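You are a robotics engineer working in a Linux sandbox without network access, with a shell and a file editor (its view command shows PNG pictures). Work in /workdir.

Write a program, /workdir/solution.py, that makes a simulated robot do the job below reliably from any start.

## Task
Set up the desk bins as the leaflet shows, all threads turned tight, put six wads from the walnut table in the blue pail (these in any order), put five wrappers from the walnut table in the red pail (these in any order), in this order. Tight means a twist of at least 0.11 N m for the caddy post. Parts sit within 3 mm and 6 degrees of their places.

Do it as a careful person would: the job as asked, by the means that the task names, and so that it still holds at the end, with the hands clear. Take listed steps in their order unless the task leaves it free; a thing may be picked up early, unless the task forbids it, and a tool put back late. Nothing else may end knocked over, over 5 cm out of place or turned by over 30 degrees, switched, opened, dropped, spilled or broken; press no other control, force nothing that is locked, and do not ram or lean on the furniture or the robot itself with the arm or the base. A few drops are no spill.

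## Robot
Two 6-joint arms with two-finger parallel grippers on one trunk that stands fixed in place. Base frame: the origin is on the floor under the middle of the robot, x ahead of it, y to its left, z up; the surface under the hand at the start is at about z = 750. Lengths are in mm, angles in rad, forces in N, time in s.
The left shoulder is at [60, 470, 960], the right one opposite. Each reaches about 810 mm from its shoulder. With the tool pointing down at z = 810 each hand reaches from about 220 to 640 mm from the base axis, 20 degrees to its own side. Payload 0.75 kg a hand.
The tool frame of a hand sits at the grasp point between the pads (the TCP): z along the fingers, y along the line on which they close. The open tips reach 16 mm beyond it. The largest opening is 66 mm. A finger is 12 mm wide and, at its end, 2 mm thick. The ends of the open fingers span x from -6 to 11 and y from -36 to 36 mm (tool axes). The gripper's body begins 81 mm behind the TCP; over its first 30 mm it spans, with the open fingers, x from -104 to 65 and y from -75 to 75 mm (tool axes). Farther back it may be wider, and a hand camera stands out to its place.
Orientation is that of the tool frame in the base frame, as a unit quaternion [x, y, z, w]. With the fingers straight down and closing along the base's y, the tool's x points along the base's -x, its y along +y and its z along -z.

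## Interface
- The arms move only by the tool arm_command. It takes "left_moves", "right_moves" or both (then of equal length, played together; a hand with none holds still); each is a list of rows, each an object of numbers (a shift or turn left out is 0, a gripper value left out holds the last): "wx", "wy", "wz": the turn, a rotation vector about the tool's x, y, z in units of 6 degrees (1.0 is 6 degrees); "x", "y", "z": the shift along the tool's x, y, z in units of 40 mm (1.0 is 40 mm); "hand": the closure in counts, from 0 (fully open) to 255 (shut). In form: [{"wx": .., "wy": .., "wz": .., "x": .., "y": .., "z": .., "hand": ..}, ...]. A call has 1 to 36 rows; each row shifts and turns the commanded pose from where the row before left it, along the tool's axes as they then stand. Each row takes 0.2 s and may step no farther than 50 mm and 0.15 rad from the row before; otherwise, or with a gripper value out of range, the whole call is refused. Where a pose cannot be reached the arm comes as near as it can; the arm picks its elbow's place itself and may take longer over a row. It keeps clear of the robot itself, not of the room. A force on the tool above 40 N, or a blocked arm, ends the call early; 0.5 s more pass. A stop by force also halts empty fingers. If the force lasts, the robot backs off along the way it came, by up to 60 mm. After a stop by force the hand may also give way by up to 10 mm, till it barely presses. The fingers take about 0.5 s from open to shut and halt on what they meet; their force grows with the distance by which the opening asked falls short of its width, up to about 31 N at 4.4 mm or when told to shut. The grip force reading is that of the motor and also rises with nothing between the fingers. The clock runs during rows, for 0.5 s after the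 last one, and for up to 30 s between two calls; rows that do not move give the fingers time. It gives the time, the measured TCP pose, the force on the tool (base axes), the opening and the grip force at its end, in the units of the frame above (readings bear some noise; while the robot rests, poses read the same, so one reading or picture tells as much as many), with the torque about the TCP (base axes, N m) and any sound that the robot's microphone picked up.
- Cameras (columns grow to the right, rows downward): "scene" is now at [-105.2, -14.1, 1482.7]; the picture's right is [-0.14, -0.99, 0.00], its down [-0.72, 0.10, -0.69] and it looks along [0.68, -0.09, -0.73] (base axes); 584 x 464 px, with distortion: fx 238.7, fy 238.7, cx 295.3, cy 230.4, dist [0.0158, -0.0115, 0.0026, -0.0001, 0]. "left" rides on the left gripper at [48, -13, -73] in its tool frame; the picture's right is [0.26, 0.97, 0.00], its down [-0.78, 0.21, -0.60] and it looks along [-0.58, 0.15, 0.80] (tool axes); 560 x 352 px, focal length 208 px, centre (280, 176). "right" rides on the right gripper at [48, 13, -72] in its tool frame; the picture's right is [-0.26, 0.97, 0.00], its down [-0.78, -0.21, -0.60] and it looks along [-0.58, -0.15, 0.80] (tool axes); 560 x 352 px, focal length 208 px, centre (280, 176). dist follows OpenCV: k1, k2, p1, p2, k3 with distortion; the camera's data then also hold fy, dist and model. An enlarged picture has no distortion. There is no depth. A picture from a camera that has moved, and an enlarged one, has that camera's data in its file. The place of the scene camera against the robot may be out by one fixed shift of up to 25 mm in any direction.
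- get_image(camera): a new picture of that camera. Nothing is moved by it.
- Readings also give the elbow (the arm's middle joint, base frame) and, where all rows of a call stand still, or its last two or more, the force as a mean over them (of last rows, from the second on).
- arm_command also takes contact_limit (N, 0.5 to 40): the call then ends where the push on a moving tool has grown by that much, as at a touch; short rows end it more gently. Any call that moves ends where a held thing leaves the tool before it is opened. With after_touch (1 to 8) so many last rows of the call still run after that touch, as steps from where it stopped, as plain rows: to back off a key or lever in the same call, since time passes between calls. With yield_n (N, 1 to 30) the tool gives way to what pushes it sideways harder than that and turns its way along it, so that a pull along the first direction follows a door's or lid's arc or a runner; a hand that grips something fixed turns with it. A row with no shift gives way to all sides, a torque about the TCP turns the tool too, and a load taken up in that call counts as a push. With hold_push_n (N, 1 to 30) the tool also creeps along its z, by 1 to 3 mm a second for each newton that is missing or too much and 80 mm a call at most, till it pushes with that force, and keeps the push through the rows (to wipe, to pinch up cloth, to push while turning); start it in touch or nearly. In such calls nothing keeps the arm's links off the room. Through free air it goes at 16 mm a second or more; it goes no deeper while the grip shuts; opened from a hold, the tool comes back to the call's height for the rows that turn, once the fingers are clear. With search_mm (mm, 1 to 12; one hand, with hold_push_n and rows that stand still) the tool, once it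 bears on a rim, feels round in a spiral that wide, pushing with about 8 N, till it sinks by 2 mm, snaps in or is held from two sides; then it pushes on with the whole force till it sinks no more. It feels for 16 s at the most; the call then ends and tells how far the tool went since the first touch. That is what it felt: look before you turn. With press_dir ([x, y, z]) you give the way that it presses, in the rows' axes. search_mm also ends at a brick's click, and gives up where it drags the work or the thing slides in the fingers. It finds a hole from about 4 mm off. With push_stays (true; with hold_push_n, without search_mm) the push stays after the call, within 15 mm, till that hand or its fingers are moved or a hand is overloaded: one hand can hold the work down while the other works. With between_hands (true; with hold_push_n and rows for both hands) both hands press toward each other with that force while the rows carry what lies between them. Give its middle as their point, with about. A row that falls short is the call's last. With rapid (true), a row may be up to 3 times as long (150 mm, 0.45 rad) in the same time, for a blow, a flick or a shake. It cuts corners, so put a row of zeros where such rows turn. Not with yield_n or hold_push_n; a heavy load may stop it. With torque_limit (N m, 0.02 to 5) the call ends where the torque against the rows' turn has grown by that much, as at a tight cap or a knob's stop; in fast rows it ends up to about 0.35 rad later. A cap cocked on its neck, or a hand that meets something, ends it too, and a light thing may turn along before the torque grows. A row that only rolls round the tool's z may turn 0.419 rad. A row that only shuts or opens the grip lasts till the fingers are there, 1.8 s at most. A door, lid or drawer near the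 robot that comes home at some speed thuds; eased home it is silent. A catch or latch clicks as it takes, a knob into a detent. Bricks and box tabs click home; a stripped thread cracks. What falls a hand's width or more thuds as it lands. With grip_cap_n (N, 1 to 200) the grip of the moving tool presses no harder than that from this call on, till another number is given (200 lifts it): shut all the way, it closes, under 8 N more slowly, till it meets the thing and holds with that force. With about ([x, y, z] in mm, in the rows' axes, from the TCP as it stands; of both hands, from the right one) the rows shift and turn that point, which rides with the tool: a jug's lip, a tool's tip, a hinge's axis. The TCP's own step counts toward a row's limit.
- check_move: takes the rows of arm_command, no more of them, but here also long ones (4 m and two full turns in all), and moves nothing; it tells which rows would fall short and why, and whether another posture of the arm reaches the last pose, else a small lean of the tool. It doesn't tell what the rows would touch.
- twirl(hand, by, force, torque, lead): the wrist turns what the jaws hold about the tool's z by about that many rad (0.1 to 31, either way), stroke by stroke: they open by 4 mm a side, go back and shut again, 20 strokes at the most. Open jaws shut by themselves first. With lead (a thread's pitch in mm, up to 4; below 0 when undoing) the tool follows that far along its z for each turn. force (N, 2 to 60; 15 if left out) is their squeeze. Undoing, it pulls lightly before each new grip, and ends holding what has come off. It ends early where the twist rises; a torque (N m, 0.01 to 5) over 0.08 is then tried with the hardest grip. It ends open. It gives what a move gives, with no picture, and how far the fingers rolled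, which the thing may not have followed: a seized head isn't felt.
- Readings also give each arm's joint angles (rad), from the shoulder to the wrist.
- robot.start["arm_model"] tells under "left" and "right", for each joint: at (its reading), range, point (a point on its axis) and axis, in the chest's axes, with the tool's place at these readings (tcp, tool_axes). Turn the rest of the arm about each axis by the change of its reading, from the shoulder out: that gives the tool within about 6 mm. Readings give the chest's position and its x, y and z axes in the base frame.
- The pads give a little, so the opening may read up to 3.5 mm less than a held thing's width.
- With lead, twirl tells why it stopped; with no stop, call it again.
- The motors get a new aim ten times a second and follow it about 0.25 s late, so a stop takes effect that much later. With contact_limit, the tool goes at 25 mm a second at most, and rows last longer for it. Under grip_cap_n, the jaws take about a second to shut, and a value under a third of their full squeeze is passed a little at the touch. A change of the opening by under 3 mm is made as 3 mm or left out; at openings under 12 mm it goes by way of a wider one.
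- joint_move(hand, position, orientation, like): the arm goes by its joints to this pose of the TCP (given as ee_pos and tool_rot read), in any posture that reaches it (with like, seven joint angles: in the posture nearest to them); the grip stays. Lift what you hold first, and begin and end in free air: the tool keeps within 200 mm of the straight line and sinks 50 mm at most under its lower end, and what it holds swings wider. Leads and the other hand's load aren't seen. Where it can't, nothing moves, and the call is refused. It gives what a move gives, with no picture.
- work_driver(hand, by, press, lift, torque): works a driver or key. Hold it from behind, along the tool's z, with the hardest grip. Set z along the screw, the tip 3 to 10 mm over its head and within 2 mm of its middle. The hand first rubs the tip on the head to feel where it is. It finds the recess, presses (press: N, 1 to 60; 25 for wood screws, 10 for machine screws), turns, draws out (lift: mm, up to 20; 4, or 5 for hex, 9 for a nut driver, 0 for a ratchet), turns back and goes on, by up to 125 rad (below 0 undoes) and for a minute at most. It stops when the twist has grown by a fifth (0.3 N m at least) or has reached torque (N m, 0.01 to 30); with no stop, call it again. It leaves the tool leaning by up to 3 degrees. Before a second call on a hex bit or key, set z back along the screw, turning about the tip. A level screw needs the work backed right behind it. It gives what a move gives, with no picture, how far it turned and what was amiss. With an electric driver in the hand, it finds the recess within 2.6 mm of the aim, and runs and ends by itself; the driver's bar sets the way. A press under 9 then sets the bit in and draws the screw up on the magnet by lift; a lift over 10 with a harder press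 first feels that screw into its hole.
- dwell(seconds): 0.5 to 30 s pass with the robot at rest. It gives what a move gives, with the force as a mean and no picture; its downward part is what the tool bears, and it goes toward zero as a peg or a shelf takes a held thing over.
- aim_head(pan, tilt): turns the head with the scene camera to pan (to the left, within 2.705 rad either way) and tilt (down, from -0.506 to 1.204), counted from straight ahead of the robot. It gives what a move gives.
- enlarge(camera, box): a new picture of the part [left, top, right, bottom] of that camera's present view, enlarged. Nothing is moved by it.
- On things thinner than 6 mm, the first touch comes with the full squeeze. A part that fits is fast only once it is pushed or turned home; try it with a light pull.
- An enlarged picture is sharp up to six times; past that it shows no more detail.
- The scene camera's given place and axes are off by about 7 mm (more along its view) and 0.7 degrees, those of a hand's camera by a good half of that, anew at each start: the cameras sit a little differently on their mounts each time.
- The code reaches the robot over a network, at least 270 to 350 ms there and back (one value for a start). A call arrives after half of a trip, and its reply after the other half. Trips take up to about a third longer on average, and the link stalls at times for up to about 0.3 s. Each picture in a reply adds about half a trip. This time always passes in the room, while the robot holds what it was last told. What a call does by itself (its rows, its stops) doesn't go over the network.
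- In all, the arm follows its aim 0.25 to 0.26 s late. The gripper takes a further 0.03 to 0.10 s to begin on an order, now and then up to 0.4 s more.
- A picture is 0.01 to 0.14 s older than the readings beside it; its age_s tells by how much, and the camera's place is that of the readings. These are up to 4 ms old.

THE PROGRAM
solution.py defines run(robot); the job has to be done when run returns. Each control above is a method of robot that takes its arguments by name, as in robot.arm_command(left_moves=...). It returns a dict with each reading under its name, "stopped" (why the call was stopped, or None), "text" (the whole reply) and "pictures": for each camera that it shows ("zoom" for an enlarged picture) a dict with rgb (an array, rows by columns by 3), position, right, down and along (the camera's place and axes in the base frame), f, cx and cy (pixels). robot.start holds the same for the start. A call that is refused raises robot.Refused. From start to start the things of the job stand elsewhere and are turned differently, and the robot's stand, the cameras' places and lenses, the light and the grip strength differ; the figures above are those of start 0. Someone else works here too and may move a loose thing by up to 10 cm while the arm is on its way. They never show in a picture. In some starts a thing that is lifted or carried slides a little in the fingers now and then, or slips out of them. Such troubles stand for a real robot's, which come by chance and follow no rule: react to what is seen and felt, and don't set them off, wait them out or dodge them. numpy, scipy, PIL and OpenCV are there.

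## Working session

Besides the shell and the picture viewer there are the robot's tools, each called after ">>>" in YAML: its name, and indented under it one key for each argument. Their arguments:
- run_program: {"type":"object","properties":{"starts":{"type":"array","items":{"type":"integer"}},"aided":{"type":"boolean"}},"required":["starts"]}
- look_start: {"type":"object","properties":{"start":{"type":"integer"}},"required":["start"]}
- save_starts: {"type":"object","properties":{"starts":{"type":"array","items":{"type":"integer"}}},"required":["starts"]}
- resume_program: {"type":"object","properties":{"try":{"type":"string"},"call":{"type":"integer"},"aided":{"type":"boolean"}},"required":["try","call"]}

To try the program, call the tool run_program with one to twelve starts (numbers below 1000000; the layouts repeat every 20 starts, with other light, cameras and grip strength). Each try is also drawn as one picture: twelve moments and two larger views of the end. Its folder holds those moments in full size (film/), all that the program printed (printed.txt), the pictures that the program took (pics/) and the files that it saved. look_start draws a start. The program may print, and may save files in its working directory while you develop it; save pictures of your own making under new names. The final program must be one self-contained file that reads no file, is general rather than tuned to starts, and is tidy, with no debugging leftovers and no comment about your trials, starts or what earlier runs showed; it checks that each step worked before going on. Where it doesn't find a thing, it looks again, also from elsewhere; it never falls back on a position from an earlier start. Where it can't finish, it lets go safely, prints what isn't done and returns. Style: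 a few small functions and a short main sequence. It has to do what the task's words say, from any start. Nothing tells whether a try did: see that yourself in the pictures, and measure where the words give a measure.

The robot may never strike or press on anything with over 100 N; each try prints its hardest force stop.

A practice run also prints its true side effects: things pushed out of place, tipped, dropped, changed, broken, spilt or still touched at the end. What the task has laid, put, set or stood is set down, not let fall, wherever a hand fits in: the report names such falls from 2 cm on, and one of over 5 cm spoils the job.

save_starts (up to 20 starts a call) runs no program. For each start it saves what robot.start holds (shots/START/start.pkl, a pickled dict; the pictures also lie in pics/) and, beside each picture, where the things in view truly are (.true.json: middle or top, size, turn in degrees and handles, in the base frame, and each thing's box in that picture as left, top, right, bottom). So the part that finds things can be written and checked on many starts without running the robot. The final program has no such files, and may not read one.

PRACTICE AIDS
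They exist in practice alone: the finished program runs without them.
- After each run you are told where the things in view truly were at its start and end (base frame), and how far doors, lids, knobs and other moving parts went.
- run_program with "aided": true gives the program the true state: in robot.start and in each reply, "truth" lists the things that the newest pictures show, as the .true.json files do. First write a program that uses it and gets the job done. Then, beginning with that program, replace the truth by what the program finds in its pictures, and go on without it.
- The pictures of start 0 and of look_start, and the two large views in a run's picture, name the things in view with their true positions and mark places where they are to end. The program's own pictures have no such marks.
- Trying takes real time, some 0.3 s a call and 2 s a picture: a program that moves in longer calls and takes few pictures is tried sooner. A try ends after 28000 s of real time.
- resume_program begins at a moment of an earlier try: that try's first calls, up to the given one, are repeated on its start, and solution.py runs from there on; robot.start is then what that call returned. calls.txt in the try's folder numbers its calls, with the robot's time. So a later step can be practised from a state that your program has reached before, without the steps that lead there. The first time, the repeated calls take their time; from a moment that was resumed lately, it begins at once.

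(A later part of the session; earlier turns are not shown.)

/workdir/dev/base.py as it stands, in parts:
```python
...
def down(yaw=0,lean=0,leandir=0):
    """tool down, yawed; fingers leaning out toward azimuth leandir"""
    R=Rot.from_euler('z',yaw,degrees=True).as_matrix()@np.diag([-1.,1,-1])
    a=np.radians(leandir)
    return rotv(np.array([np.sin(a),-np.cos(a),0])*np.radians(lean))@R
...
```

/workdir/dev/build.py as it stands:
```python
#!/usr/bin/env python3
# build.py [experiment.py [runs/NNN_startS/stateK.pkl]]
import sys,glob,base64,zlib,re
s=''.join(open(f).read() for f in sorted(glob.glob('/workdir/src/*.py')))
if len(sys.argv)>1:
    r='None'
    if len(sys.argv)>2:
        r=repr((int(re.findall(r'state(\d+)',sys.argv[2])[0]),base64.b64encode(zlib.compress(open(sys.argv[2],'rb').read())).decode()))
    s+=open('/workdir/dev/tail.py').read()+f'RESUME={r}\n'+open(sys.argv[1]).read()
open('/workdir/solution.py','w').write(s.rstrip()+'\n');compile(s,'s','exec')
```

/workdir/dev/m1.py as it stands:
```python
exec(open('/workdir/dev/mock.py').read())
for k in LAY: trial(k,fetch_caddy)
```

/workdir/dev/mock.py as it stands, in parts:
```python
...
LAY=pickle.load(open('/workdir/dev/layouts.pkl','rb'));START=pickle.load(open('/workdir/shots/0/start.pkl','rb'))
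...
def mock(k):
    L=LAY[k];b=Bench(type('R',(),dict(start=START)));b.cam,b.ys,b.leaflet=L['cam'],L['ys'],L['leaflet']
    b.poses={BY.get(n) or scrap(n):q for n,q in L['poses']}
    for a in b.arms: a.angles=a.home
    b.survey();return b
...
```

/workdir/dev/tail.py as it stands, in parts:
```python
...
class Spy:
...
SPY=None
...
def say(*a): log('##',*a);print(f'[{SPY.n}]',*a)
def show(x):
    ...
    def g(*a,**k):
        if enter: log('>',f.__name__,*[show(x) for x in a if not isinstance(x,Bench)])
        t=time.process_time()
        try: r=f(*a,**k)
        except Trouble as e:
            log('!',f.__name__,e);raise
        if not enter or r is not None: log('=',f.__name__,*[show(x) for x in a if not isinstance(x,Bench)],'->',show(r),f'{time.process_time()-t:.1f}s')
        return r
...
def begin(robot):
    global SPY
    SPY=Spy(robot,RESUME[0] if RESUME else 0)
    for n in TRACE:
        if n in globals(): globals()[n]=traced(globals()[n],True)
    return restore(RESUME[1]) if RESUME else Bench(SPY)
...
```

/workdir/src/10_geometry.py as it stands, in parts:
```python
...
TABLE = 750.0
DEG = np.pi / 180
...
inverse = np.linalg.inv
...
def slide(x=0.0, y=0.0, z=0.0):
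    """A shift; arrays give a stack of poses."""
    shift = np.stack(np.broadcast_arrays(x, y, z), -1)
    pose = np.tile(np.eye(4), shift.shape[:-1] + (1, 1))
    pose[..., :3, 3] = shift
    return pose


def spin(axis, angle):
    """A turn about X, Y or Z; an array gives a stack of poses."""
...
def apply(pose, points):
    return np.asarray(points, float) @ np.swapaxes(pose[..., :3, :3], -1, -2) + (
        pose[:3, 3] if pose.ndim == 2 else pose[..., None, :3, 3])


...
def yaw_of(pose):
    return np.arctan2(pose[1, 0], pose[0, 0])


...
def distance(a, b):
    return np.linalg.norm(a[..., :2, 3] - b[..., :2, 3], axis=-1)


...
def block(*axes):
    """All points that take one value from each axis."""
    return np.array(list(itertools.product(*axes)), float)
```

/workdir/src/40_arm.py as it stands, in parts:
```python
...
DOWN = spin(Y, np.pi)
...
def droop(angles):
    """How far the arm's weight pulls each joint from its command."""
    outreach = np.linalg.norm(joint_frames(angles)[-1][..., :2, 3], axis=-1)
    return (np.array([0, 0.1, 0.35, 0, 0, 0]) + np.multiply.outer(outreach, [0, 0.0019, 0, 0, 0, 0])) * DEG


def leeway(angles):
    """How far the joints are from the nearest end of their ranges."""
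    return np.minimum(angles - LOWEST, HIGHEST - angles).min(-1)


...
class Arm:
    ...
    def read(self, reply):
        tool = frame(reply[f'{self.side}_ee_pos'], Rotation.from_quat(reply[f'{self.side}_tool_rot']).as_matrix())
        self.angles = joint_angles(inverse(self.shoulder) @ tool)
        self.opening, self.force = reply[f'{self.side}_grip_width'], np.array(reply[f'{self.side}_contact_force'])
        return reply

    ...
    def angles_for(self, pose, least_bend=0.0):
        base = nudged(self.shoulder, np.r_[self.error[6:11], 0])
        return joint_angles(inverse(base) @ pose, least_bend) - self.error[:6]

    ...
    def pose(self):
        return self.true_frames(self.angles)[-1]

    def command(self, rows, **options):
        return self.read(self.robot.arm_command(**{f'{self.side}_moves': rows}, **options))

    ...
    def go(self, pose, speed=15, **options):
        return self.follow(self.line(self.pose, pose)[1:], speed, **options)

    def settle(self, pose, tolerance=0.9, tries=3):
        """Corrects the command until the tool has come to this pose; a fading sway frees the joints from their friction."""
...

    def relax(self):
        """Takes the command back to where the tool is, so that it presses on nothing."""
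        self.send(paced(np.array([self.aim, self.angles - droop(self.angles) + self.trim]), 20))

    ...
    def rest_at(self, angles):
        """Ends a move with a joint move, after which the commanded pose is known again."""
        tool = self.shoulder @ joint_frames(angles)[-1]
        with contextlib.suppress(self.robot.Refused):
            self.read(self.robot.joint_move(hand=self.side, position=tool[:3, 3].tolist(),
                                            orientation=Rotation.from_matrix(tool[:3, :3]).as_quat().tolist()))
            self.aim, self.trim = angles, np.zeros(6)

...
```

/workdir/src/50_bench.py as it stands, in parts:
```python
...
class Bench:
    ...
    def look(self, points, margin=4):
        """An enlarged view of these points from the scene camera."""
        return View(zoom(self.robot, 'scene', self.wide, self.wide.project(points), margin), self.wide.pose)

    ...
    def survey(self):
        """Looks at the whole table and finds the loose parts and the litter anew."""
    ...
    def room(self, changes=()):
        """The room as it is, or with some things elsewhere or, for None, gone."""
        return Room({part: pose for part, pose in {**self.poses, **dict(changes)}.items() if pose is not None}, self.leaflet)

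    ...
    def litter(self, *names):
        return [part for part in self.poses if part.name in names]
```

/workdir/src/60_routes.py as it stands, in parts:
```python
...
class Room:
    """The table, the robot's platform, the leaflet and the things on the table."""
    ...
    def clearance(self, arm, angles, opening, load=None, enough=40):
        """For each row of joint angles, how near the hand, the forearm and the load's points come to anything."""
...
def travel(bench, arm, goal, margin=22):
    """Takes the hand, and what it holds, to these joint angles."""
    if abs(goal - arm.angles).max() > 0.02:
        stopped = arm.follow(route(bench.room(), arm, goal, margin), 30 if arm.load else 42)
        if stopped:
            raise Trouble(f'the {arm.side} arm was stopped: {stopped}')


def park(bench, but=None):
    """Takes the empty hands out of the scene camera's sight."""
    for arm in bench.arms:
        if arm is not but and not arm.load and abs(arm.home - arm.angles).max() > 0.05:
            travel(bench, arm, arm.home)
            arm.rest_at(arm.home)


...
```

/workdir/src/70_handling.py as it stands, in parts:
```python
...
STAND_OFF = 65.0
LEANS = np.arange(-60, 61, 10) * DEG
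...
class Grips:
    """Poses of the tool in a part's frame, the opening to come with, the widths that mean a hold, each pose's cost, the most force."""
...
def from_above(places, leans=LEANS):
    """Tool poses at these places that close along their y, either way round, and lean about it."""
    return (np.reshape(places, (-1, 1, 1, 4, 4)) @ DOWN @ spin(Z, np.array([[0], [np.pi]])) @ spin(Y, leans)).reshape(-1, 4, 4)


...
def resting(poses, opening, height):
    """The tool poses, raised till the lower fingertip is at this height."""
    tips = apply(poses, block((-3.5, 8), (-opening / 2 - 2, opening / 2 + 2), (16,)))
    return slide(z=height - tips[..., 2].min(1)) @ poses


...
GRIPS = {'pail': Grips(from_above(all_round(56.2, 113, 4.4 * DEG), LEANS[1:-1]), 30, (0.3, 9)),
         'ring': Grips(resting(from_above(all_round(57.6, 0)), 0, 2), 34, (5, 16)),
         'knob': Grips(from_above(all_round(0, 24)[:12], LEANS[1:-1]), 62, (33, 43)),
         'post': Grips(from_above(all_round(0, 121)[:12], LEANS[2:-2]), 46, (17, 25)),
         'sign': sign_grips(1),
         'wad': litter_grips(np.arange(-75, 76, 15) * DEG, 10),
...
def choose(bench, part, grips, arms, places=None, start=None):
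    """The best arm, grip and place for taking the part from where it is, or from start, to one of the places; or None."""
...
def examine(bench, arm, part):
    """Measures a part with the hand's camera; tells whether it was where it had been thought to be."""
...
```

View /tmp/m.png

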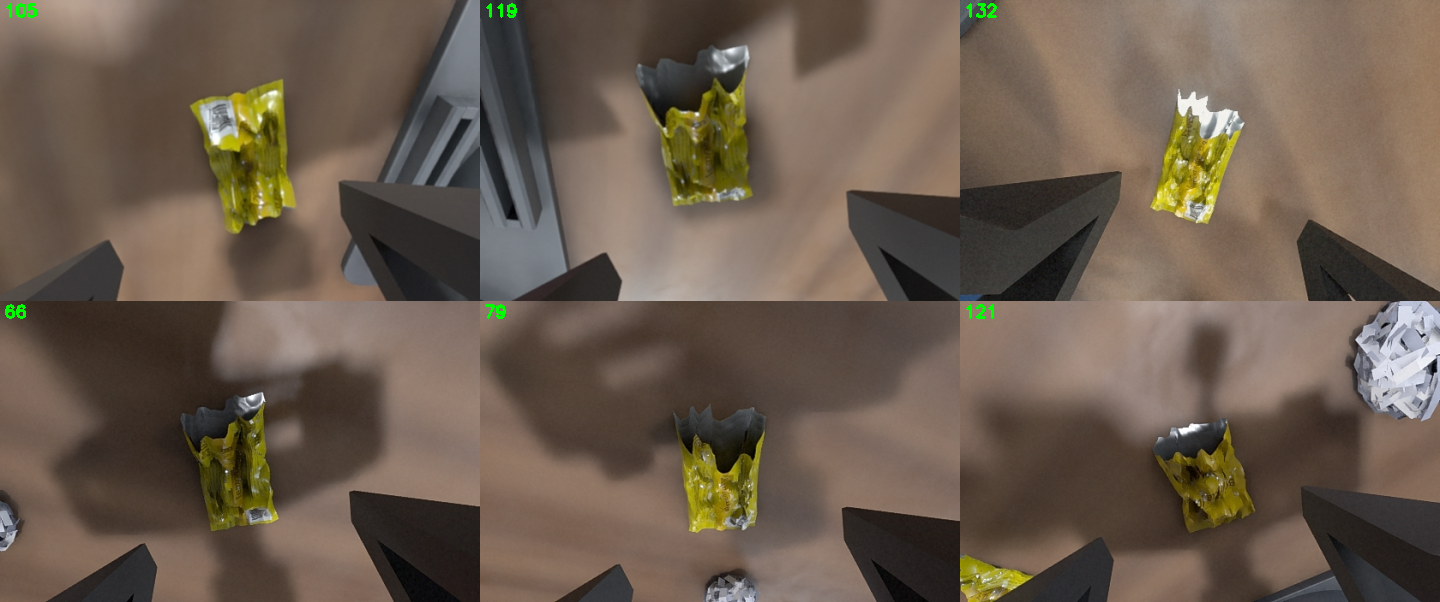

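```bash
cd /workdir && cat > dev/x3.py <<'E'
def tipz(arm):
    return apply(arm.pose,block((-3.5,8),(-arm.opening/2-2,arm.opening/2+2),(16,)))[:,2].min()-TABLE
def run(robot):
  try:
    b=begin(robot)
    for part in b.litter('wrapper'):
        grips=GRIPS['wrapper'];c=choose(b,part,grips,b.arms)
        if not c: say('no grip',show(b.poses[part]));continue
        arm,grip,_=c;out=[]
        try:
          for h,F in ((0,10),(0,200),(0,5),(3,10),(3,200)):
            park(b,but=arm);arm.grip(66)
            for _ in range(3):
                c=choose(b,part,grips,[arm]);grip=c[1]
                travel(b,arm,arm.angles_for(b.poses[part]@grip@slide(z=-STAND_OFF)))
                if examine(b,arm,part): break
            tool=b.poses[part]@grip
            arm.go(tool@slide(z=-20))
            st=arm.go(slide(z=-9)@tool,6,contact_limit=7);z0=tipz(arm)
            arm.relax()
            if h: arm.go(slide(z=h)@arm.pose,3)
            z1=tipz(arm);w=arm.grip(0,grip_cap_n=F);s1=SPY.last['stopped'];z2=tipz(arm);p=arm.pose
            s2=arm.go(slide(z=30)@arm.pose,10);w2=arm.opening
            out.append(f"h{h}F{F}:z{z0:.1f}/{z1:.1f}/{z2:.1f} w{w:.0f}/{w2:.0f}{' STOP1' if s1 else ''}{' STOP2' if s2 else ''}")
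            arm.go(slide(z=1.5)@p,8,contact_limit=7);arm.grip(66);arm.go(arm.pose@slide(z=-45))
        except Exception as e: out.append(repr(e))
        say(arm.side,show(tool),*out)
  except SystemExit: pass
E
python3 dev/build.py dev/x3.py runs/016_start4/state51.pkl && ls runs/016_start0/*.pkl
```

```text
runs/016_start0/state50.pkl
```

>>> resume_program:
  try: "016_start4"
  call: 51

```text
start 4: the program ran to its end; ended at 565 s after 278 calls; force stops 4, the hardest at 40 N; side effects: none; picture: runs/017_start4/film.png
truly, at the start (base frame, mm): bin caddy middle [576.0, -62.0, 765.0], turned 78.0 degrees; blue pail middle [616.0, 179.0, 810.0], turned -95.0 degrees; blue sign middle [469.0, -429.0, 779.0], turned -90.0 degrees; red pail middle [603.0, -310.0, 810.0], turned -94.0 degrees; red sign middle [434.0, -429.0, 779.0], turned -90.0 degrees; caddy post middle [504.0, -429.0, 834.0], turned 90.0 degrees; carrying knob middle [520.0, 459.0, 767.0], turned 32.0 degrees; yellow pail ring middle [763.0, 373.0, 758.0], turned -18.0 degrees; green pail ring middle [718.0, -512.0, 758.0], turned 29.0 degrees; wad middle [495.0, 191.0, 762.0], turned -63.0 degrees; wad middle [411.0, -18.0, 761.0], turned 5.0 degrees; wad middle [346.0, -344.0, 762.0], turned -51.0 degrees; wad middle [265.0, -23.0, 763.0], turned -37.0 degrees; wad middle [388.0, 165.0, 763.0], turned -158.0 degrees; wad middle [466.0, -323.0, 763.0], turned 141.0 degrees; wrapper middle [393.0, -113.0, 760.0], turned 159.0 degrees
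truly, at the end (base frame, mm): bin caddy middle [576.0, -62.0, 765.0], turned 78.0 degrees; blue pail middle [616.0, 179.0, 810.0], turned -95.0 degrees; blue sign middle [469.0, -429.0, 779.0], turned -90.0 degrees; red pail middle [603.0, -310.0, 810.0], turned -94.0 degrees; red sign middle [434.0, -429.0, 779.0], turned -90.0 degrees; caddy post middle [504.0, -429.0, 834.0], turned 90.0 degrees; carrying knob middle [520.0, 459.0, 767.0], turned 32.0 degrees; yellow pail ring middle [763.0, 373.0, 758.0], turned -18.0 degrees; green pail ring middle [718.0, -512.0, 758.0], turned 29.0 degrees; wad middle [495.0, 191.0, 762.0], turned -63.0 degrees; wad middle [411.0, -18.0, 761.0], turned 5.0 degrees; wad middle [346.0, -344.0, 762.0], turned -51.0 degrees; wad middle [265.0, -23.0, 763.0], turned -37.0 degrees; wad middle [388.0, 165.0, 763.0], turned -158.0 degrees; wad middle [466.0, -323.0, 763.0], turned 141.0 degrees; wrapper middle [268.0, -208.0, 759.0], turned -172.0 degrees
[108] right <[ 271.7 -196.2  768.5] y9.4 t0.0> h0F10:z-1.2/-1.1/-1.1 w39/39 h0F200:z-1.1/-0.9/-0.8 w38/38 h0F5:z-1.1/-1.2/-1.4 w39/39 h3F10:z-1.1/1.9/2.3 w36/0 STOP2 h3F200:z-1.1/-0.9/0.3 w37/37
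[162] left <[291.9 148.2 768.5] y33.7 t0.0> h0F10:z-0.0/0.1/0.1 w37/36 h0F200:z0.1/0.1/0.1 w35/35 h0F5:z0.1/0.1/0.2 w36/36 h3F10:z0.1/0.1/1.6 w35/35 h3F200:z-0.2/0.9/1.8 w35/35
[218] right <[ 336.3 -456.6  768.9] y-162.9 t10.0> h0F10:z-1.0/-1.1/-0.9 w37/37 h0F200:z-1.1/-1.0/-0.9 w36/36 h0F5:z-1.1/-1.1/-1.0 w38/38 h3F10:z-1.2/1.9/3.5 w34/12 STOP2 h3F200:z-0.8/2.2/5.1 w33/0 STOP2
[275] right <[ 382.2 -186.9  768.5] y3.2 t0.0> h0F10:z-0.8/-0.7/-0.5 w39/17 STOP2 h0F200:z-0.9/-0.8/6.9 w37/37 STOP1 h0F5:z-1.0/-0.9/-0.1 w39/28 STOP2 h3F10:z-0.8/-1.0/3.9 w36/20 STOP2 h3F200:z-0.6/0.3/13.8 w19/0 STOP1
[329] left <[601.2 305.9 769.6] y135.1 t10.0> h0F10:z-0.0/-0.0/0.5 w36/35 h0F200:z-0.1/-0.1/11.3 w10/0 STOP1 h0F5:z0.1/0.1/-0.2 w36/36 h3F10:z-0.4/0.9/4.2 w33/0 STOP2 h3F200:z-0.1/0.2/11.3 w0/0 STOP1
```

```bash
cd /workdir && cat > dev/x3.py <<'E'
def run(robot):
  try:
    b=begin(robot)
    for part in b.litter('wrapper'):
        P=b.poses[part];out=[]
        for turn in (0,90):
            best=None
            for arm in b.arms:
                side,slant,roll,away,off=np.random.default_rng(0).uniform((0,70*DEG,-np.pi,220,-40*DEG),(2,77*DEG,np.pi,330,45*DEG),(4000,5)).T
                tools=(P@slide(z=10)@spin(Z,turn*DEG+np.floor(side)*np.pi)@spin(Y,slant)@slide(z=away)@DOWN@spin(Z,roll)@spin(Y,20*DEG+off*.5)@slide(*-arm.mount[:3,3]))
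                A=arm.angles_for(tools);g=(leeway(A)>.05)&(abs(A[:,3])<1.6)&(tools[:,2,2]<-.3)&(tools[:,1,3]*arm.sign>-150)
                A,s=A[g][:300],(slant-away/3000)[g][:300]
                if len(A):
                    c=b.room().clearance(arm,A,66,enough=21)>18
                    if c.any() and (best is None or s[c].max()>best[0]): best=(s[c].max(),arm,A[c][s[c].argmax()])
            if best:
                _,arm,A=best
                try: park(b,but=arm);travel(b,arm,A,15);arm.look(apply(P,block((-30,30),(-20,20),(0,20))));out.append(SPY.n)
                except Trouble as e: out.append(str(e))
        say(show(P),out)
  except SystemExit: pass
E
python3 dev/build.py dev/x3.py runs/016_start4/state51.pkl
```

```text
(no output)
```

>>> resume_program:
  try: "016_start4"
  call: 51

```text
start 4: the program ran to its end; ended at 156 s after 24 calls; force stops 0; side effects: none; picture: runs/018_start4/film.png
truly, at the start (base frame, mm): bin caddy middle [576.0, -62.0, 765.0], turned 78.0 degrees; blue pail middle [616.0, 179.0, 810.0], turned -95.0 degrees; blue sign middle [469.0, -429.0, 779.0], turned -90.0 degrees; red pail middle [603.0, -310.0, 810.0], turned -94.0 degrees; red sign middle [434.0, -429.0, 779.0], turned -90.0 degrees; caddy post middle [504.0, -429.0, 834.0], turned 90.0 degrees; carrying knob middle [520.0, 459.0, 767.0], turned 32.0 degrees; yellow pail ring middle [763.0, 373.0, 758.0], turned -18.0 degrees; green pail ring middle [718.0, -512.0, 758.0], turned 29.0 degrees; wad middle [495.0, 191.0, 762.0], turned -63.0 degrees; wad middle [411.0, -18.0, 761.0], turned 5.0 degrees; wad middle [346.0, -344.0, 762.0], turned -51.0 degrees; wad middle [265.0, -23.0, 763.0], turned -37.0 degrees; wad middle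 [388.0, 165.0, 763.0], turned -158.0 degrees; wad middle [466.0, -323.0, 763.0], turned 141.0 degrees; wrapper middle [393.0, -113.0, 760.0], turned 159.0 degrees
truly, at the end (base frame, mm): bin caddy middle [576.0, -62.0, 765.0], turned 78.0 degrees; blue pail middle [616.0, 179.0, 810.0], turned -95.0 degrees; blue sign middle [469.0, -429.0, 779.0], turned -90.0 degrees; red pail middle [603.0, -310.0, 810.0], turned -94.0 degrees; red sign middle [434.0, -429.0, 779.0], turned -90.0 degrees; caddy post middle [504.0, -429.0, 834.0], turned 90.0 degrees; carrying knob middle [520.0, 459.0, 767.0], turned 32.0 degrees; yellow pail ring middle [763.0, 373.0, 758.0], turned -18.0 degrees; green pail ring middle [718.0, -512.0, 758.0], turned 29.0 degrees; wad middle [495.0, 191.0, 762.0], turned -63.0 degrees; wad middle [411.0, -18.0, 761.0], turned 5.0 degrees; wad middle [346.0, -344.0, 762.0], turned -51.0 degrees; wad middle [265.0, -23.0, 763.0], turned -37.0 degrees; wad middle [388.0, 165.0, 763.0], turned -158.0 degrees; wad middle [466.0, -323.0, 763.0], turned 141.0 degrees; wrapper middle [393.0, -113.0, 760.0], turned 159.0 degrees
[57] <[ 280.2 -205.9  750. ] y-150.9 t0.0> [57]
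[65] <[292.7 134.1 750. ] y-152.0 t0.0> [61, 65]
[67] <[ 333.1 -421.1  750. ] y172.9 t0.0> [67]
[71] <[ 383.4 -100.5  750. ] y154.0 t0.0> [71]
[75] <[580.3 318.5 750. ] y159.9 t0.0> [73, 75]
```

```bash
cd /workdir && dev/pic.py 018_start4:57,61,65,67,71,73,75 3
```

```text
(no output)
```

View /tmp/m.png

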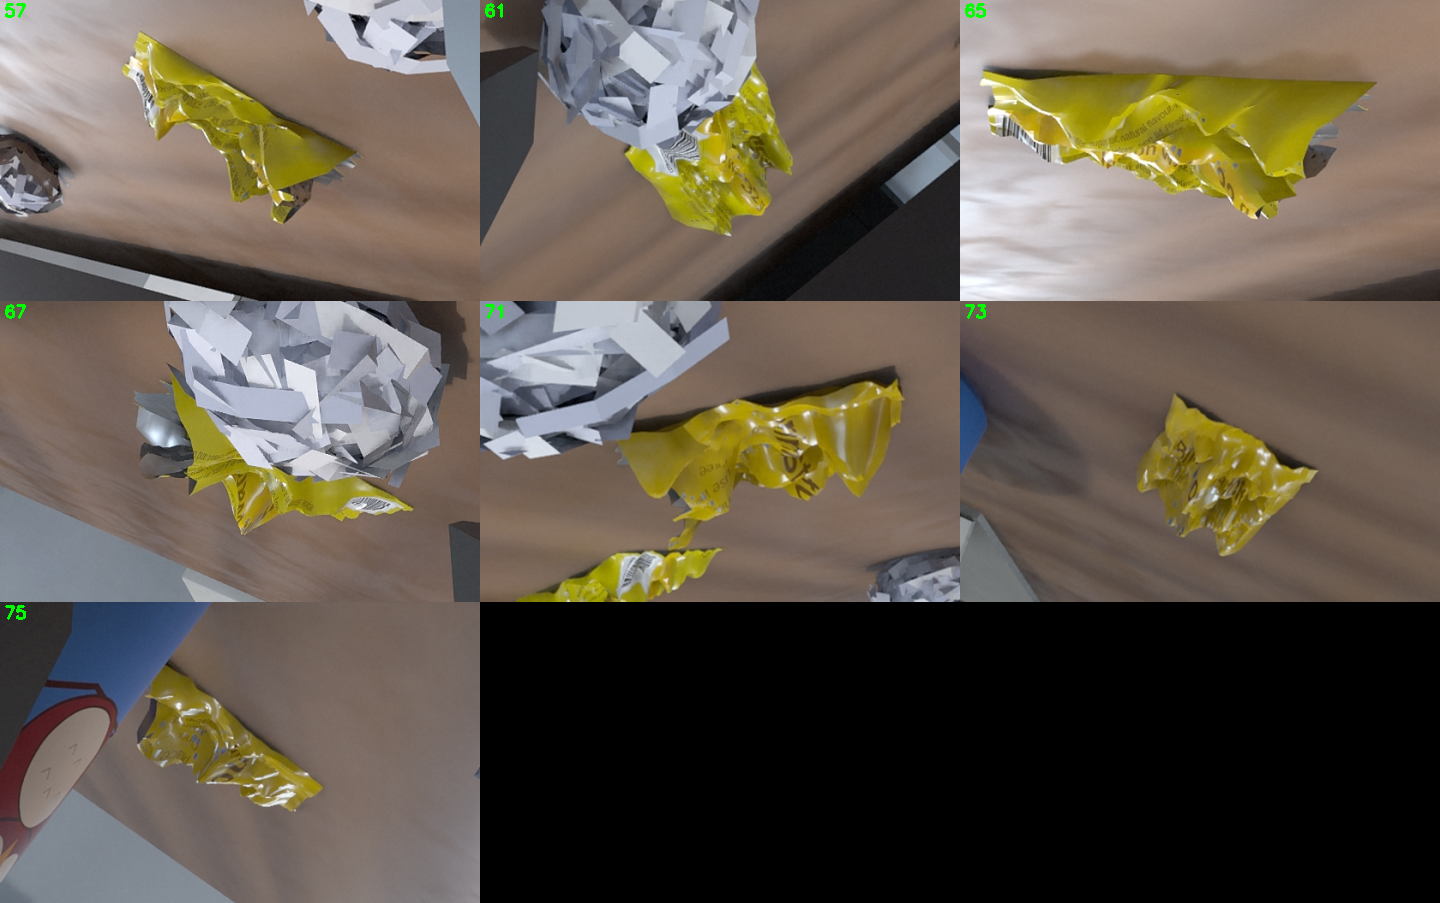

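```bash
cd /workdir && cat > dev/x3.py <<'E'
def tipz(arm):
    return apply(arm.pose,block((-3.5,8),(-arm.opening/2-2,arm.opening/2+2),(16,)))[:,2].min()-TABLE
def run(robot):
  try:
    b=begin(robot)
    for part in b.litter('wrapper')[2:]:
        grips=GRIPS['wrapper'];c=choose(b,part,grips,b.arms)
        arm,grip,_=c;out=[]
        try:
          for x,F in ((0,2),(0,4),(-14,2),(14,2),(-14,4),(14,4),(-14,8),(14,8)):
            park(b,but=arm);arm.grip(66)
            for _ in range(3):
                c=choose(b,part,grips,[arm]);grip=c[1]
                travel(b,arm,arm.angles_for(b.poses[part]@grip@slide(z=-STAND_OFF)))
                if examine(b,arm,part): break
            n=SPY.n;tool=b.poses[part]@slide(x)@grip
            arm.go(tool@slide(z=-20))
            st=arm.go(slide(z=-9)@tool,6,contact_limit=7);z0=tipz(arm)
            w=arm.grip(0,grip_cap_n=F);s1=SPY.last['stopped'];z2=tipz(arm);p=arm.pose;g=SPY.last[arm.side+'_grasp_force']
            s2=arm.go(slide(z=25)@arm.pose,10);w2=arm.opening;arm.read(SPY.dwell(seconds=10));w3=arm.opening
            out.append(f"\n [{n}] x{x}(tool{(inverse(b.poses[part]@grip)@tool)[0,3]:.0f}) F{F}:z{z0:.1f}/{z2:.1f} g{g} w{w:.1f}/{w2:.1f}/{w3:.1f}{' STOP1' if s1 else ''}{' STOP2' if s2 else ''}")
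            arm.go(slide(z=1.5)@p,8,contact_limit=7);arm.grip(66);arm.go(arm.pose@slide(z=-45))
        except Exception as e: out.append(repr(e))
        say(arm.side,show(tool),*out)
  except SystemExit: pass
E
python3 dev/build.py dev/x3.py runs/016_start4/state51.pkl
```

```text
(no output)
```

>>> resume_program:
  try: "016_start4"
  call: 51

```text
start 4: the program ran to its end; ended at 687 s after 225 calls; force stops 0; side effects: none; picture: runs/019_start4/film.png
truly, at the start (base frame, mm): bin caddy middle [576.0, -62.0, 765.0], turned 78.0 degrees; blue pail middle [616.0, 179.0, 810.0], turned -95.0 degrees; blue sign middle [469.0, -429.0, 779.0], turned -90.0 degrees; red pail middle [603.0, -310.0, 810.0], turned -94.0 degrees; red sign middle [434.0, -429.0, 779.0], turned -90.0 degrees; caddy post middle [504.0, -429.0, 834.0], turned 90.0 degrees; carrying knob middle [520.0, 459.0, 767.0], turned 32.0 degrees; yellow pail ring middle [763.0, 373.0, 758.0], turned -18.0 degrees; green pail ring middle [718.0, -512.0, 758.0], turned 29.0 degrees; wad middle [495.0, 191.0, 762.0], turned -63.0 degrees; wad middle [411.0, -18.0, 761.0], turned 5.0 degrees; wad middle [346.0, -344.0, 762.0], turned -51.0 degrees; wad middle [265.0, -23.0, 763.0], turned -37.0 degrees; wad middle [388.0, 165.0, 763.0], turned -158.0 degrees; wad middle [466.0, -323.0, 763.0], turned 141.0 degrees; wrapper middle [393.0, -113.0, 760.0], turned 159.0 degrees
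truly, at the end (base frame, mm): bin caddy middle [576.0, -62.0, 765.0], turned 78.0 degrees; blue pail middle [616.0, 179.0, 810.0], turned -95.0 degrees; blue sign middle [469.0, -429.0, 779.0], turned -90.0 degrees; red pail middle [603.0, -310.0, 810.0], turned -94.0 degrees; red sign middle [434.0, -429.0, 779.0], turned -90.0 degrees; caddy post middle [504.0, -429.0, 834.0], turned 90.0 degrees; carrying knob middle [520.0, 459.0, 767.0], turned 32.0 degrees; yellow pail ring middle [763.0, 373.0, 758.0], turned -18.0 degrees; green pail ring middle [718.0, -512.0, 758.0], turned 29.0 degrees; wad middle [495.0, 191.0, 762.0], turned -63.0 degrees; wad middle [411.0, -18.0, 761.0], turned 5.0 degrees; wad middle [346.0, -344.0, 762.0], turned -51.0 degrees; wad middle [265.0, -23.0, 763.0], turned -37.0 degrees; wad middle [388.0, 165.0, 763.0], turned -158.0 degrees; wad middle [466.0, -323.0, 763.0], turned 141.0 degrees; wrapper middle [291.0, -438.0, 760.0], turned -158.0 degrees
[135] right <[ 283.4 -434.8  768.9] y-154.4 t10.0> 
 [57] x0(tool0) F2:z-1.0/-0.8 g3.5 w38.1/38.1/38.1 
 [67] x0(tool0) F4:z-0.9/-0.9 g12.8 w36.7/37.0/37.0 
 [77] x-14(tool-14) F2:z-1.2/-0.9 g3.4 w37.8/38.1/37.8 
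 [87] x14(tool14) F2:z-1.1/-1.1 g2.5 w37.0/37.0/37.0 
 [97] x-14(tool-14) F4:z-0.9/-1.1 g2.8 w38.1/38.1/38.1 
 [107] x14(tool14) F4:z-1.4/-1.1 g3.2 w36.7/36.7/36.7 
 [117] x-14(tool-14) F8:z-1.0/-1.0 g8.7 w37.3/37.3/37.3 
 [127] x14(tool14) F8:z-1.3/-0.8 g7.2 w36.2/36.2/36.2
[194] right <[ 376.5 -203.3  768.5] y-12.2 t0.0> 
 [137] x0(tool0) F2:z-0.9/-0.8 g4.0 w40.0/40.0/40.0 
 [147] x0(tool0) F4:z-0.7/-0.5 g3.7 w39.4/27.3/0.0 STOP2 
 [158] x-14(tool14) F2:z-0.8/-0.8 g4.2 w40.2/28.9/0.0 STOP2 
 [170] x14(tool-14) F2:z-0.9/-0.7 g11.9 w38.6/21.9/0.0 STOP2 
 [184] x-14(tool14) F4:z-1.0/-1.0 g3.7 w39.7/39.7/39.7 Trouble('the wrapper is no longer where it was')
[276] left <[582.8 318.2 770.3] y123.1 t20.0> 
 [198] x0(tool0) F2:z-0.1/-0.0 g0.8 w38.3/38.3/38.3 
 [208] x0(tool-0) F4:z0.0/0.0 g2.4 w37.5/37.5/37.5 
 [218] x-14(tool-14) F2:z-0.0/-0.1 g2.1 w38.1/38.1/38.1 
 [228] x14(tool14) F2:z-0.3/0.1 g1.4 w39.2/13.8/0.0 STOP2 
 [238] x-14(tool-14) F4:z-0.1/0.1 g6.6 w37.0/36.7/36.7 
 [248] x14(tool14) F4:z-0.4/0.3 g4.2 w35.9/16.7/0.0 
 [258] x-14(tool-14) F8:z0.1/0.0 g7.1 w36.2/35.9/35.9 
 [268] x14(tool13) F8:z0.2/0.8 g1.2 w0.0/0.0/0.0
```

```bash
cd /workdir && cat > dev/x3.py <<'E'
def tipz(arm):
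    return '/'.join(f'{z:.1f}' for z in apply(arm.pose,block((2,),(-19,19),(16,)))[:,2]-TABLE)
def run(robot):
  try:
    b=begin(robot)
    part=b.litter('wrapper')[3];arm=b.right;g=GRIPS['wrapper'];keep=g.poses[:,2,2]<-.999
    grips=Grips(g.poses[keep],66,g.widths,g.costs[keep]);out=[]
    for k,(x,mode) in enumerate([(x,m) for x in (0,-14,14,0,-7,7) for m in 'ABCD']):
        try:
            park(b,but=arm);arm.grip(66)
            for _ in range(3):
                c=choose(b,part,grips,[arm]);grip=c[1]
                travel(b,arm,arm.angles_for(b.poses[part]@grip@slide(z=-STAND_OFF)))
                if examine(b,arm,part): break
            n=SPY.n;tool=b.poses[part]@grip@slide(x)
            arm.go(tool@slide(z=-20));arm.grip(54);arm.settle(tool@slide(z=-6),.6)
            st=arm.go(slide(z=-12)@tool,5,contact_limit=7 if mode in 'AC' else 16);z0=tipz(arm)
            if mode=='C': arm.command([{}]*5,hold_push_n=14);arm.command([{'hand':255}]+[{}]*4,hold_push_n=14,grip_cap_n=2);w=arm.opening;arm.rest_at=None;arm.aim=arm.angles-droop(arm.angles)+arm.trim-0
            else: w=arm.grip(0,grip_cap_n=1 if mode=='D' else 2)
            s1=SPY.last['stopped'];z2=tipz(arm);p=arm.pose;gf=SPY.last[arm.side+'_grasp_force'];F=arm.force[2]
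            s2=arm.go(slide(z=15)@arm.pose,8);w2=arm.opening;arm.read(SPY.dwell(seconds=3));w3=arm.opening
            out.append(f"\n [{n}] {mode} x{x} yaw{yaw_of(tool)/DEG:.0f} z{z0} {z2} F{F:.0f} w{w:.1f}/{w2:.1f}/{w3:.1f}{' STOP1' if s1 else ''}{' STOP2' if s2 else ''}")
            arm.go(slide(z=1.5)@p,8,contact_limit=7);arm.grip(66);arm.go(arm.pose@slide(z=-45));del arm.rest_at
        except AttributeError: pass
        except Exception as e:
            out.append('\n'+repr(e));vars(arm).pop('rest_at',0);p=b.poses[part];park(b);b.survey();part=min(b.litter('wrapper'),key=lambda w:distance(b.poses[w],p))
        if mode=='C': vars(arm).pop('rest_at',0);arm.rest_at(arm.angles)
    say(*out)
  except SystemExit: pass
E
python3 dev/build.py dev/x3.py runs/016_start4/state51.pkl
```

```text
(no output)
```

>>> resume_program:
  try: "016_start4"
  call: 51

```text
start 4: the program ran to its end; ended at 821 s after 339 calls; force stops 0; side effects: none; picture: runs/020_start4/film.png
truly, at the start (base frame, mm): bin caddy middle [576.0, -62.0, 765.0], turned 78.0 degrees; blue pail middle [616.0, 179.0, 810.0], turned -95.0 degrees; blue sign middle [469.0, -429.0, 779.0], turned -90.0 degrees; red pail middle [603.0, -310.0, 810.0], turned -94.0 degrees; red sign middle [434.0, -429.0, 779.0], turned -90.0 degrees; caddy post middle [504.0, -429.0, 834.0], turned 90.0 degrees; carrying knob middle [520.0, 459.0, 767.0], turned 32.0 degrees; yellow pail ring middle [763.0, 373.0, 758.0], turned -18.0 degrees; green pail ring middle [718.0, -512.0, 758.0], turned 29.0 degrees; wad middle [495.0, 191.0, 762.0], turned -63.0 degrees; wad middle [411.0, -18.0, 761.0], turned 5.0 degrees; wad middle [346.0, -344.0, 762.0], turned -51.0 degrees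; wad middle [265.0, -23.0, 763.0], turned -37.0 degrees; wad middle [388.0, 165.0, 763.0], turned -158.0 degrees; wad middle [466.0, -323.0, 763.0], turned 141.0 degrees; wrapper middle [393.0, -113.0, 760.0], turned 159.0 degrees
truly, at the end (base frame, mm): bin caddy middle [576.0, -62.0, 765.0], turned 78.0 degrees; blue pail middle [616.0, 179.0, 810.0], turned -95.0 degrees; blue sign middle [469.0, -429.0, 779.0], turned -90.0 degrees; red pail middle [603.0, -310.0, 810.0], turned -94.0 degrees; red sign middle [434.0, -429.0, 779.0], turned -90.0 degrees; caddy post middle [504.0, -429.0, 834.0], turned 90.0 degrees; carrying knob middle [520.0, 459.0, 767.0], turned 32.0 degrees; yellow pail ring middle [763.0, 373.0, 758.0], turned -18.0 degrees; green pail ring middle [718.0, -512.0, 758.0], turned 29.0 degrees; wad middle [495.0, 191.0, 762.0], turned -63.0 degrees; blue pail top [616.0, 179.0, 754.0], turned -95.0 degrees; wad middle [411.0, -18.0, 761.0], turned 5.0 degrees; wad middle [346.0, -344.0, 762.0], turned -51.0 degrees; wad middle [265.0, -23.0, 763.0], turned -37.0 degrees; wad middle [388.0, 165.0, 763.0], turned -158.0 degrees; wad middle [466.0, -323.0, 763.0], turned 141.0 degrees
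[390] 
 [57] A x0 yaw-18 z-0.8/-0.9 -0.2/-0.1 F1 w40.0/40.2/40.2 
 [70] B x0 yaw-18 z-0.9/-0.5 -0.8/-0.6 F0 w40.0/26.2/24.3 STOP2 
 [84] C x0 yaw-18 z-0.7/-0.5 -0.8/-0.9 F13 w54.8/38.3/36.5 
 [98] D x0 yaw-16 z-0.9/-0.8 -0.4/-0.0 F1 w39.4/22.7/18.1 STOP2 
 [112] A x-14 yaw-12 z-0.9/-0.9 -0.7/-0.6 F-0 w39.7/39.7/39.7 
 [124] B x-14 yaw-10 z-0.9/-0.6 -0.6/-0.1 F2 w38.9/26.7/22.1 STOP2 
 [138] C x-14 yaw-11 z-1.1/-1.1 -0.8/-0.9 F12 w54.3/35.4/33.5 
 [153] D x-14 yaw-7 z-0.9/-0.8 -0.8/-0.7 F1 w39.7/39.7/39.7 
 [166] A x14 yaw-4 z-0.7/-0.6 2.2/2.1 F3 w37.5/20.5/0.0 STOP2 
 [179] B x14 yaw8 z-1.0/-1.0 -0.8/-0.9 F3 w40.2/40.0/40.0 
 [192] C x14 yaw17 z-0.7/-0.7 -0.9/-0.9 F12 w54.3/32.4/0.0 
 [208] D x14 yaw7 z-0.8/-0.8 -0.7/-0.7 F1 w40.0/40.0/40.0 
 [221] A x0 yaw18 z-0.9/-0.5 -0.6/-0.2 F3 w39.2/22.7/15.9 STOP2 
 [235] B x0 yaw-175 z-1.1/-1.1 -0.3/-0.2 F5 w38.9/25.1/25.1 STOP2 
 [249] C x0 yaw6 z-0.9/-0.8 -0.9/-0.9 F12 w50.8/35.9/25.9 
 [265] D x0 yaw17 z-0.9/-0.9 -0.8/-0.8 F2 w42.4/32.1/16.5 STOP2 
 [279] A x-7 yaw-160 z-0.7/-0.9 -0.8/-0.8 F0 w40.0/40.0/40.0 
 [293] B x-7 yaw-155 z-1.1/-1.1 -1.0/-1.0 F-1 w40.2/40.2/40.2 
 [307] C x-7 yaw-154 z-0.9/-0.9 -1.0/-1.0 F11 w44.6/32.7/28.9 
 [323] D x-7 yaw-148 z-0.9/-0.9 -0.8/-0.8 F-0 w39.7/39.7/39.7 
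 [337] A x7 yaw-143 z-1.1/-1.2 -0.8/-0.8 F-0 w39.7/39.7/39.7 
 [351] B x7 yaw-141 z-0.9/-1.0 -0.9/-0.8 F0 w39.4/39.4/39.4 
 [364] C x7 yaw-141 z-1.1/-1.0 -1.1/-1.1 F18 w39.7/39.4/39.4 
 [379] D x7 yaw-139 z-1.1/-1.2 -0.9/-1.0 F3 w41.6/32.4/8.1
```

```bash
cd /workdir && cat > dev/m2.py <<'E'
exec(open('/workdir/dev/mock.py').read())
def lg(turns):
    return Grips(resting(from_above(spin(Z,turns)),66,0),66,(8,58),np.repeat(.8*turns**2,2*len(LEANS)))
G={'wad':lg(np.arange(-90,76,15)*DEG),'wrapper':lg(np.arange(-30,31,10)*DEG)}
for k in LAY:
    b=mock(k);o=[]
    for p in b.litter('wad','wrapper'):
        P=b.poses[p];c=choose(b,p,G[p.name],b.arms)
        c2=c or choose(type('B',(),dict(poses=b.poses,room=lambda ch:Room({p:P},b.leaflet),chance=b.chance,failures=0)),p,G[p.name],b.arms)
        if not c or np.arccos(-c[1][2,2])>25*DEG: o.append(f"{p.name[:3]}({P[0,3]:.0f},{P[1,3]:.0f},{yaw_of(P)/DEG%180:.0f}):"+(f"{np.arccos(-c[1][2,2])/DEG:.0f}" if c else 'NONE'+('(free ok)' if c2 else '')))
    print(k,*o)
E
python3 dev/m2.py
```

```text
0 wra(695,-217,74):NONE(free ok)
1
2 wad(694,-208,22):NONE(free ok)
3
4
5 wad(682,130,14):40 wra(713,-217,22):40
6 wad(669,-129,117):NONE(free ok)
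7 wra(677,-312,128):NONE(free ok)
8 wad(675,164,30):30
9 wra(649,-157,81):NONE(free ok)
10
11
```

```bash
cd /workdir && python3 - <<'E'
def sub(f,a,b):
    s=open(f).read();assert s.count(a)==1,(f,a,s.count(a));open(f,'w').write(s.replace(a,b))
sub('src/40_arm.py','''    def relax(self):''','''    def press(self, force, rows, **options):
        """Runs the rows while the tool pushes straight down."""
        reply = self.command(rows, hold_push_n=force, press_dir=(-self.pose[2, :3]).tolist(), **options)
        self.aim = self.angles - droop(self.angles) + self.trim
        return reply

    def relax(self):''')
E
cat > dev/x3.py <<'E'
def tipz(arm):
    return '/'.join(f'{min(z):.1f}' for z in (apply(arm.pose,block((-3.5,8),(-19,19),(16,)))[:,2]-TABLE).reshape(2,2).T)
def run(robot):
  try:
    b=begin(robot);g=GRIPS['wrapper'];out=[];W=b.litter('wrapper')
    for j,arm,T in ((3,b.right,[(x,m,l) for x,l in ((0,0),(-10,20),(10,0),(0,30)) for m in ((6,6,6),(8,8,3),(12,12,3),(5,8,8))]),(4,b.left,[(x,m,l) for x,l in ((14,20),(0,20)) for m in ((6,6,6),(8,8,3),(12,12,3),(5,8,8))])):
      part=W[j]
      for x,(P,F,F2),lean in T:
        keep=(abs(g.poses[:,2,1])<.01)&(abs(np.arccos(-g.poses[:,2,2])/DEG-lean)<3);grips=Grips(g.poses[keep],66,g.widths,g.costs[keep])
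        try:
            park(b,but=arm);arm.grip(66)
            for _ in range(3):
                c=choose(b,part,grips,[arm]);grip=c[1]
                travel(b,arm,arm.angles_for(b.poses[part]@grip@slide(z=-STAND_OFF)))
                if examine(b,arm,part): break
            n=SPY.n;tool=b.poses[part]@slide(x)@grip
            arm.go(tool@slide(z=-20));arm.go(tool,8,contact_limit=10);z0=tipz(arm)
            r=arm.press(P,[{}]*6+[{'hand':255}]+[{}]*8,grip_cap_n=F);w=arm.opening;z2=tipz(arm);p=arm.pose;Fz=arm.force[2]
            s2=arm.go(slide(z=15)@arm.pose,8,grip_cap_n=F2);w2=arm.opening;arm.read(SPY.dwell(seconds=3));w3=arm.opening
            out.append(f"\n [{n}] {P},{F},{F2} x{x} l{lean} z{z0} {z2} F{Fz:.0f} w{w:.1f}/{w2:.1f}/{w3:.1f} {r['stopped'] or ''}{' STOP2' if s2 else ''}")
            arm.go(slide(z=1.5)@p,8,contact_limit=7);arm.grip(66);arm.go(arm.pose@slide(z=-45))
        except Exception as e:
            out.append('\n'+repr(e));p=b.poses[part];park(b);b.survey();part=min(b.litter('wrapper'),key=lambda w:distance(b.poses[w],p));W=sorted(b.litter('wrapper'),key=lambda w:b.poses[w][0,3])
    say(*out)
  except SystemExit: pass
E
python3 dev/build.py dev/x3.py runs/016_start4/state51.pkl
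```

```text
(no output)
```

>>> resume_program:
  try: "016_start4"
  call: 51

```text
start 4: the program ran to its end; ended at 558 s after 222 calls; force stops 0; side effects: none; picture: runs/021_start4/film.png
truly, at the start (base frame, mm): bin caddy middle [576.0, -62.0, 765.0], turned 78.0 degrees; blue pail middle [616.0, 179.0, 810.0], turned -95.0 degrees; blue sign middle [469.0, -429.0, 779.0], turned -90.0 degrees; red pail middle [603.0, -310.0, 810.0], turned -94.0 degrees; red sign middle [434.0, -429.0, 779.0], turned -90.0 degrees; caddy post middle [504.0, -429.0, 834.0], turned 90.0 degrees; carrying knob middle [520.0, 459.0, 767.0], turned 32.0 degrees; yellow pail ring middle [763.0, 373.0, 758.0], turned -18.0 degrees; green pail ring middle [718.0, -512.0, 758.0], turned 29.0 degrees; wad middle [495.0, 191.0, 762.0], turned -63.0 degrees; wad middle [411.0, -18.0, 761.0], turned 5.0 degrees; wad middle [346.0, -344.0, 762.0], turned -51.0 degrees; wad middle [265.0, -23.0, 763.0], turned -37.0 degrees; wad middle [388.0, 165.0, 763.0], turned -158.0 degrees; wad middle [466.0, -323.0, 763.0], turned 141.0 degrees; wrapper middle [393.0, -113.0, 760.0], turned 159.0 degrees
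truly, at the end (base frame, mm): bin caddy middle [576.0, -62.0, 765.0], turned 78.0 degrees; blue pail middle [616.0, 179.0, 810.0], turned -95.0 degrees; blue sign middle [469.0, -429.0, 779.0], turned -90.0 degrees; red pail middle [603.0, -310.0, 810.0], turned -94.0 degrees; red sign middle [434.0, -429.0, 779.0], turned -90.0 degrees; caddy post middle [504.0, -429.0, 834.0], turned 90.0 degrees; carrying knob middle [520.0, 459.0, 767.0], turned 32.0 degrees; yellow pail ring middle [763.0, 373.0, 758.0], turned -18.0 degrees; green pail ring middle [718.0, -512.0, 758.0], turned 29.0 degrees; wad middle [495.0, 191.0, 762.0], turned -63.0 degrees; wad middle [411.0, -18.0, 761.0], turned 5.0 degrees; wad middle [346.0, -344.0, 762.0], turned -51.0 degrees; wad middle [265.0, -23.0, 763.0], turned -37.0 degrees; wad middle [388.0, 165.0, 763.0], turned -158.0 degrees; wad middle [466.0, -323.0, 763.0], turned 141.0 degrees; wrapper middle [355.0, -169.0, 760.0], turned -171.0 degrees
[273] 
 [57] 6,6,6 x0 l0 z1.5/1.5 -1.0/-1.1 F7 w40.5/40.5/40.5  
 [67] 8,8,3 x0 l0 z0.3/0.5 -0.9/-0.9 F10 w39.7/39.7/39.7  
 [77] 12,12,3 x0 l0 z0.6/0.9 -0.7/-0.8 F12 w39.7/40.2/40.2  
 [87] 5,8,8 x0 l0 z0.7/0.8 -0.9/-0.9 F7 w40.2/40.2/40.2  
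 [97] 6,6,6 x-10 l20 z0.5/0.6 -0.4/-0.5 F7 w40.2/40.2/40.2  
 [107] 8,8,3 x-10 l20 z2.6/3.0 -0.5/-0.5 F9 w39.7/40.0/40.0  
 [117] 12,12,3 x-10 l20 z0.4/0.5 -0.5/-0.5 F15 w40.2/40.5/40.5  
 [127] 5,8,8 x-10 l20 z1.1/1.6 -0.4/-0.4 F8 w40.2/40.0/40.0  
 [137] 6,6,6 x10 l0 z1.3/1.7 -0.7/-0.5 F7 w38.9/30.8/30.5  STOP2 
 [147] 8,8,3 x10 l0 z2.5/2.6 -1.1/-1.1 F9 w39.7/40.0/40.0  
 [157] 12,12,3 x10 l0 z0.9/0.8 -1.1/-1.2 F15 w40.5/40.8/40.8  
 [167] 5,8,8 x10 l0 z0.1/0.3 -0.8/-0.8 F6 w39.7/39.7/39.7  
 [177] 6,6,6 x0 l30 z-0.4/-0.9 -1.2/-1.3 F8 w39.7/39.4/39.4  
 [187] 8,8,3 x0 l30 z2.7/2.4 -1.3/-1.3 F10 w39.7/39.7/39.7  
 [197] 12,12,3 x0 l30 z1.4/1.1 -1.2/-1.2 F13 w39.4/39.7/39.7  
 [207] 5,8,8 x0 l30 z2.3/2.3 -1.5/-1.5 F6 w39.4/39.4/39.4  
 [219] 6,6,6 x14 l20 z1.6/1.5 0.1/0.1 F8 w35.6/35.6/35.6  
 [229] 8,8,3 x14 l20 z1.9/2.0 -0.1/0.1 F8 w0.0/0.0/0.0  
 [241] 12,12,3 x14 l20 z1.0/0.8 -0.1/0.0 F15 w0.3/0.0/0.0  
TypeError("'NoneType' object is not subscriptable") 
TypeError("'NoneType' object is not subscriptable") 
TypeError("'NoneType' object is not subscriptable") 
TypeError("'NoneType' object is not subscriptable") 
TypeError("'NoneType' object is not subscriptable")
```

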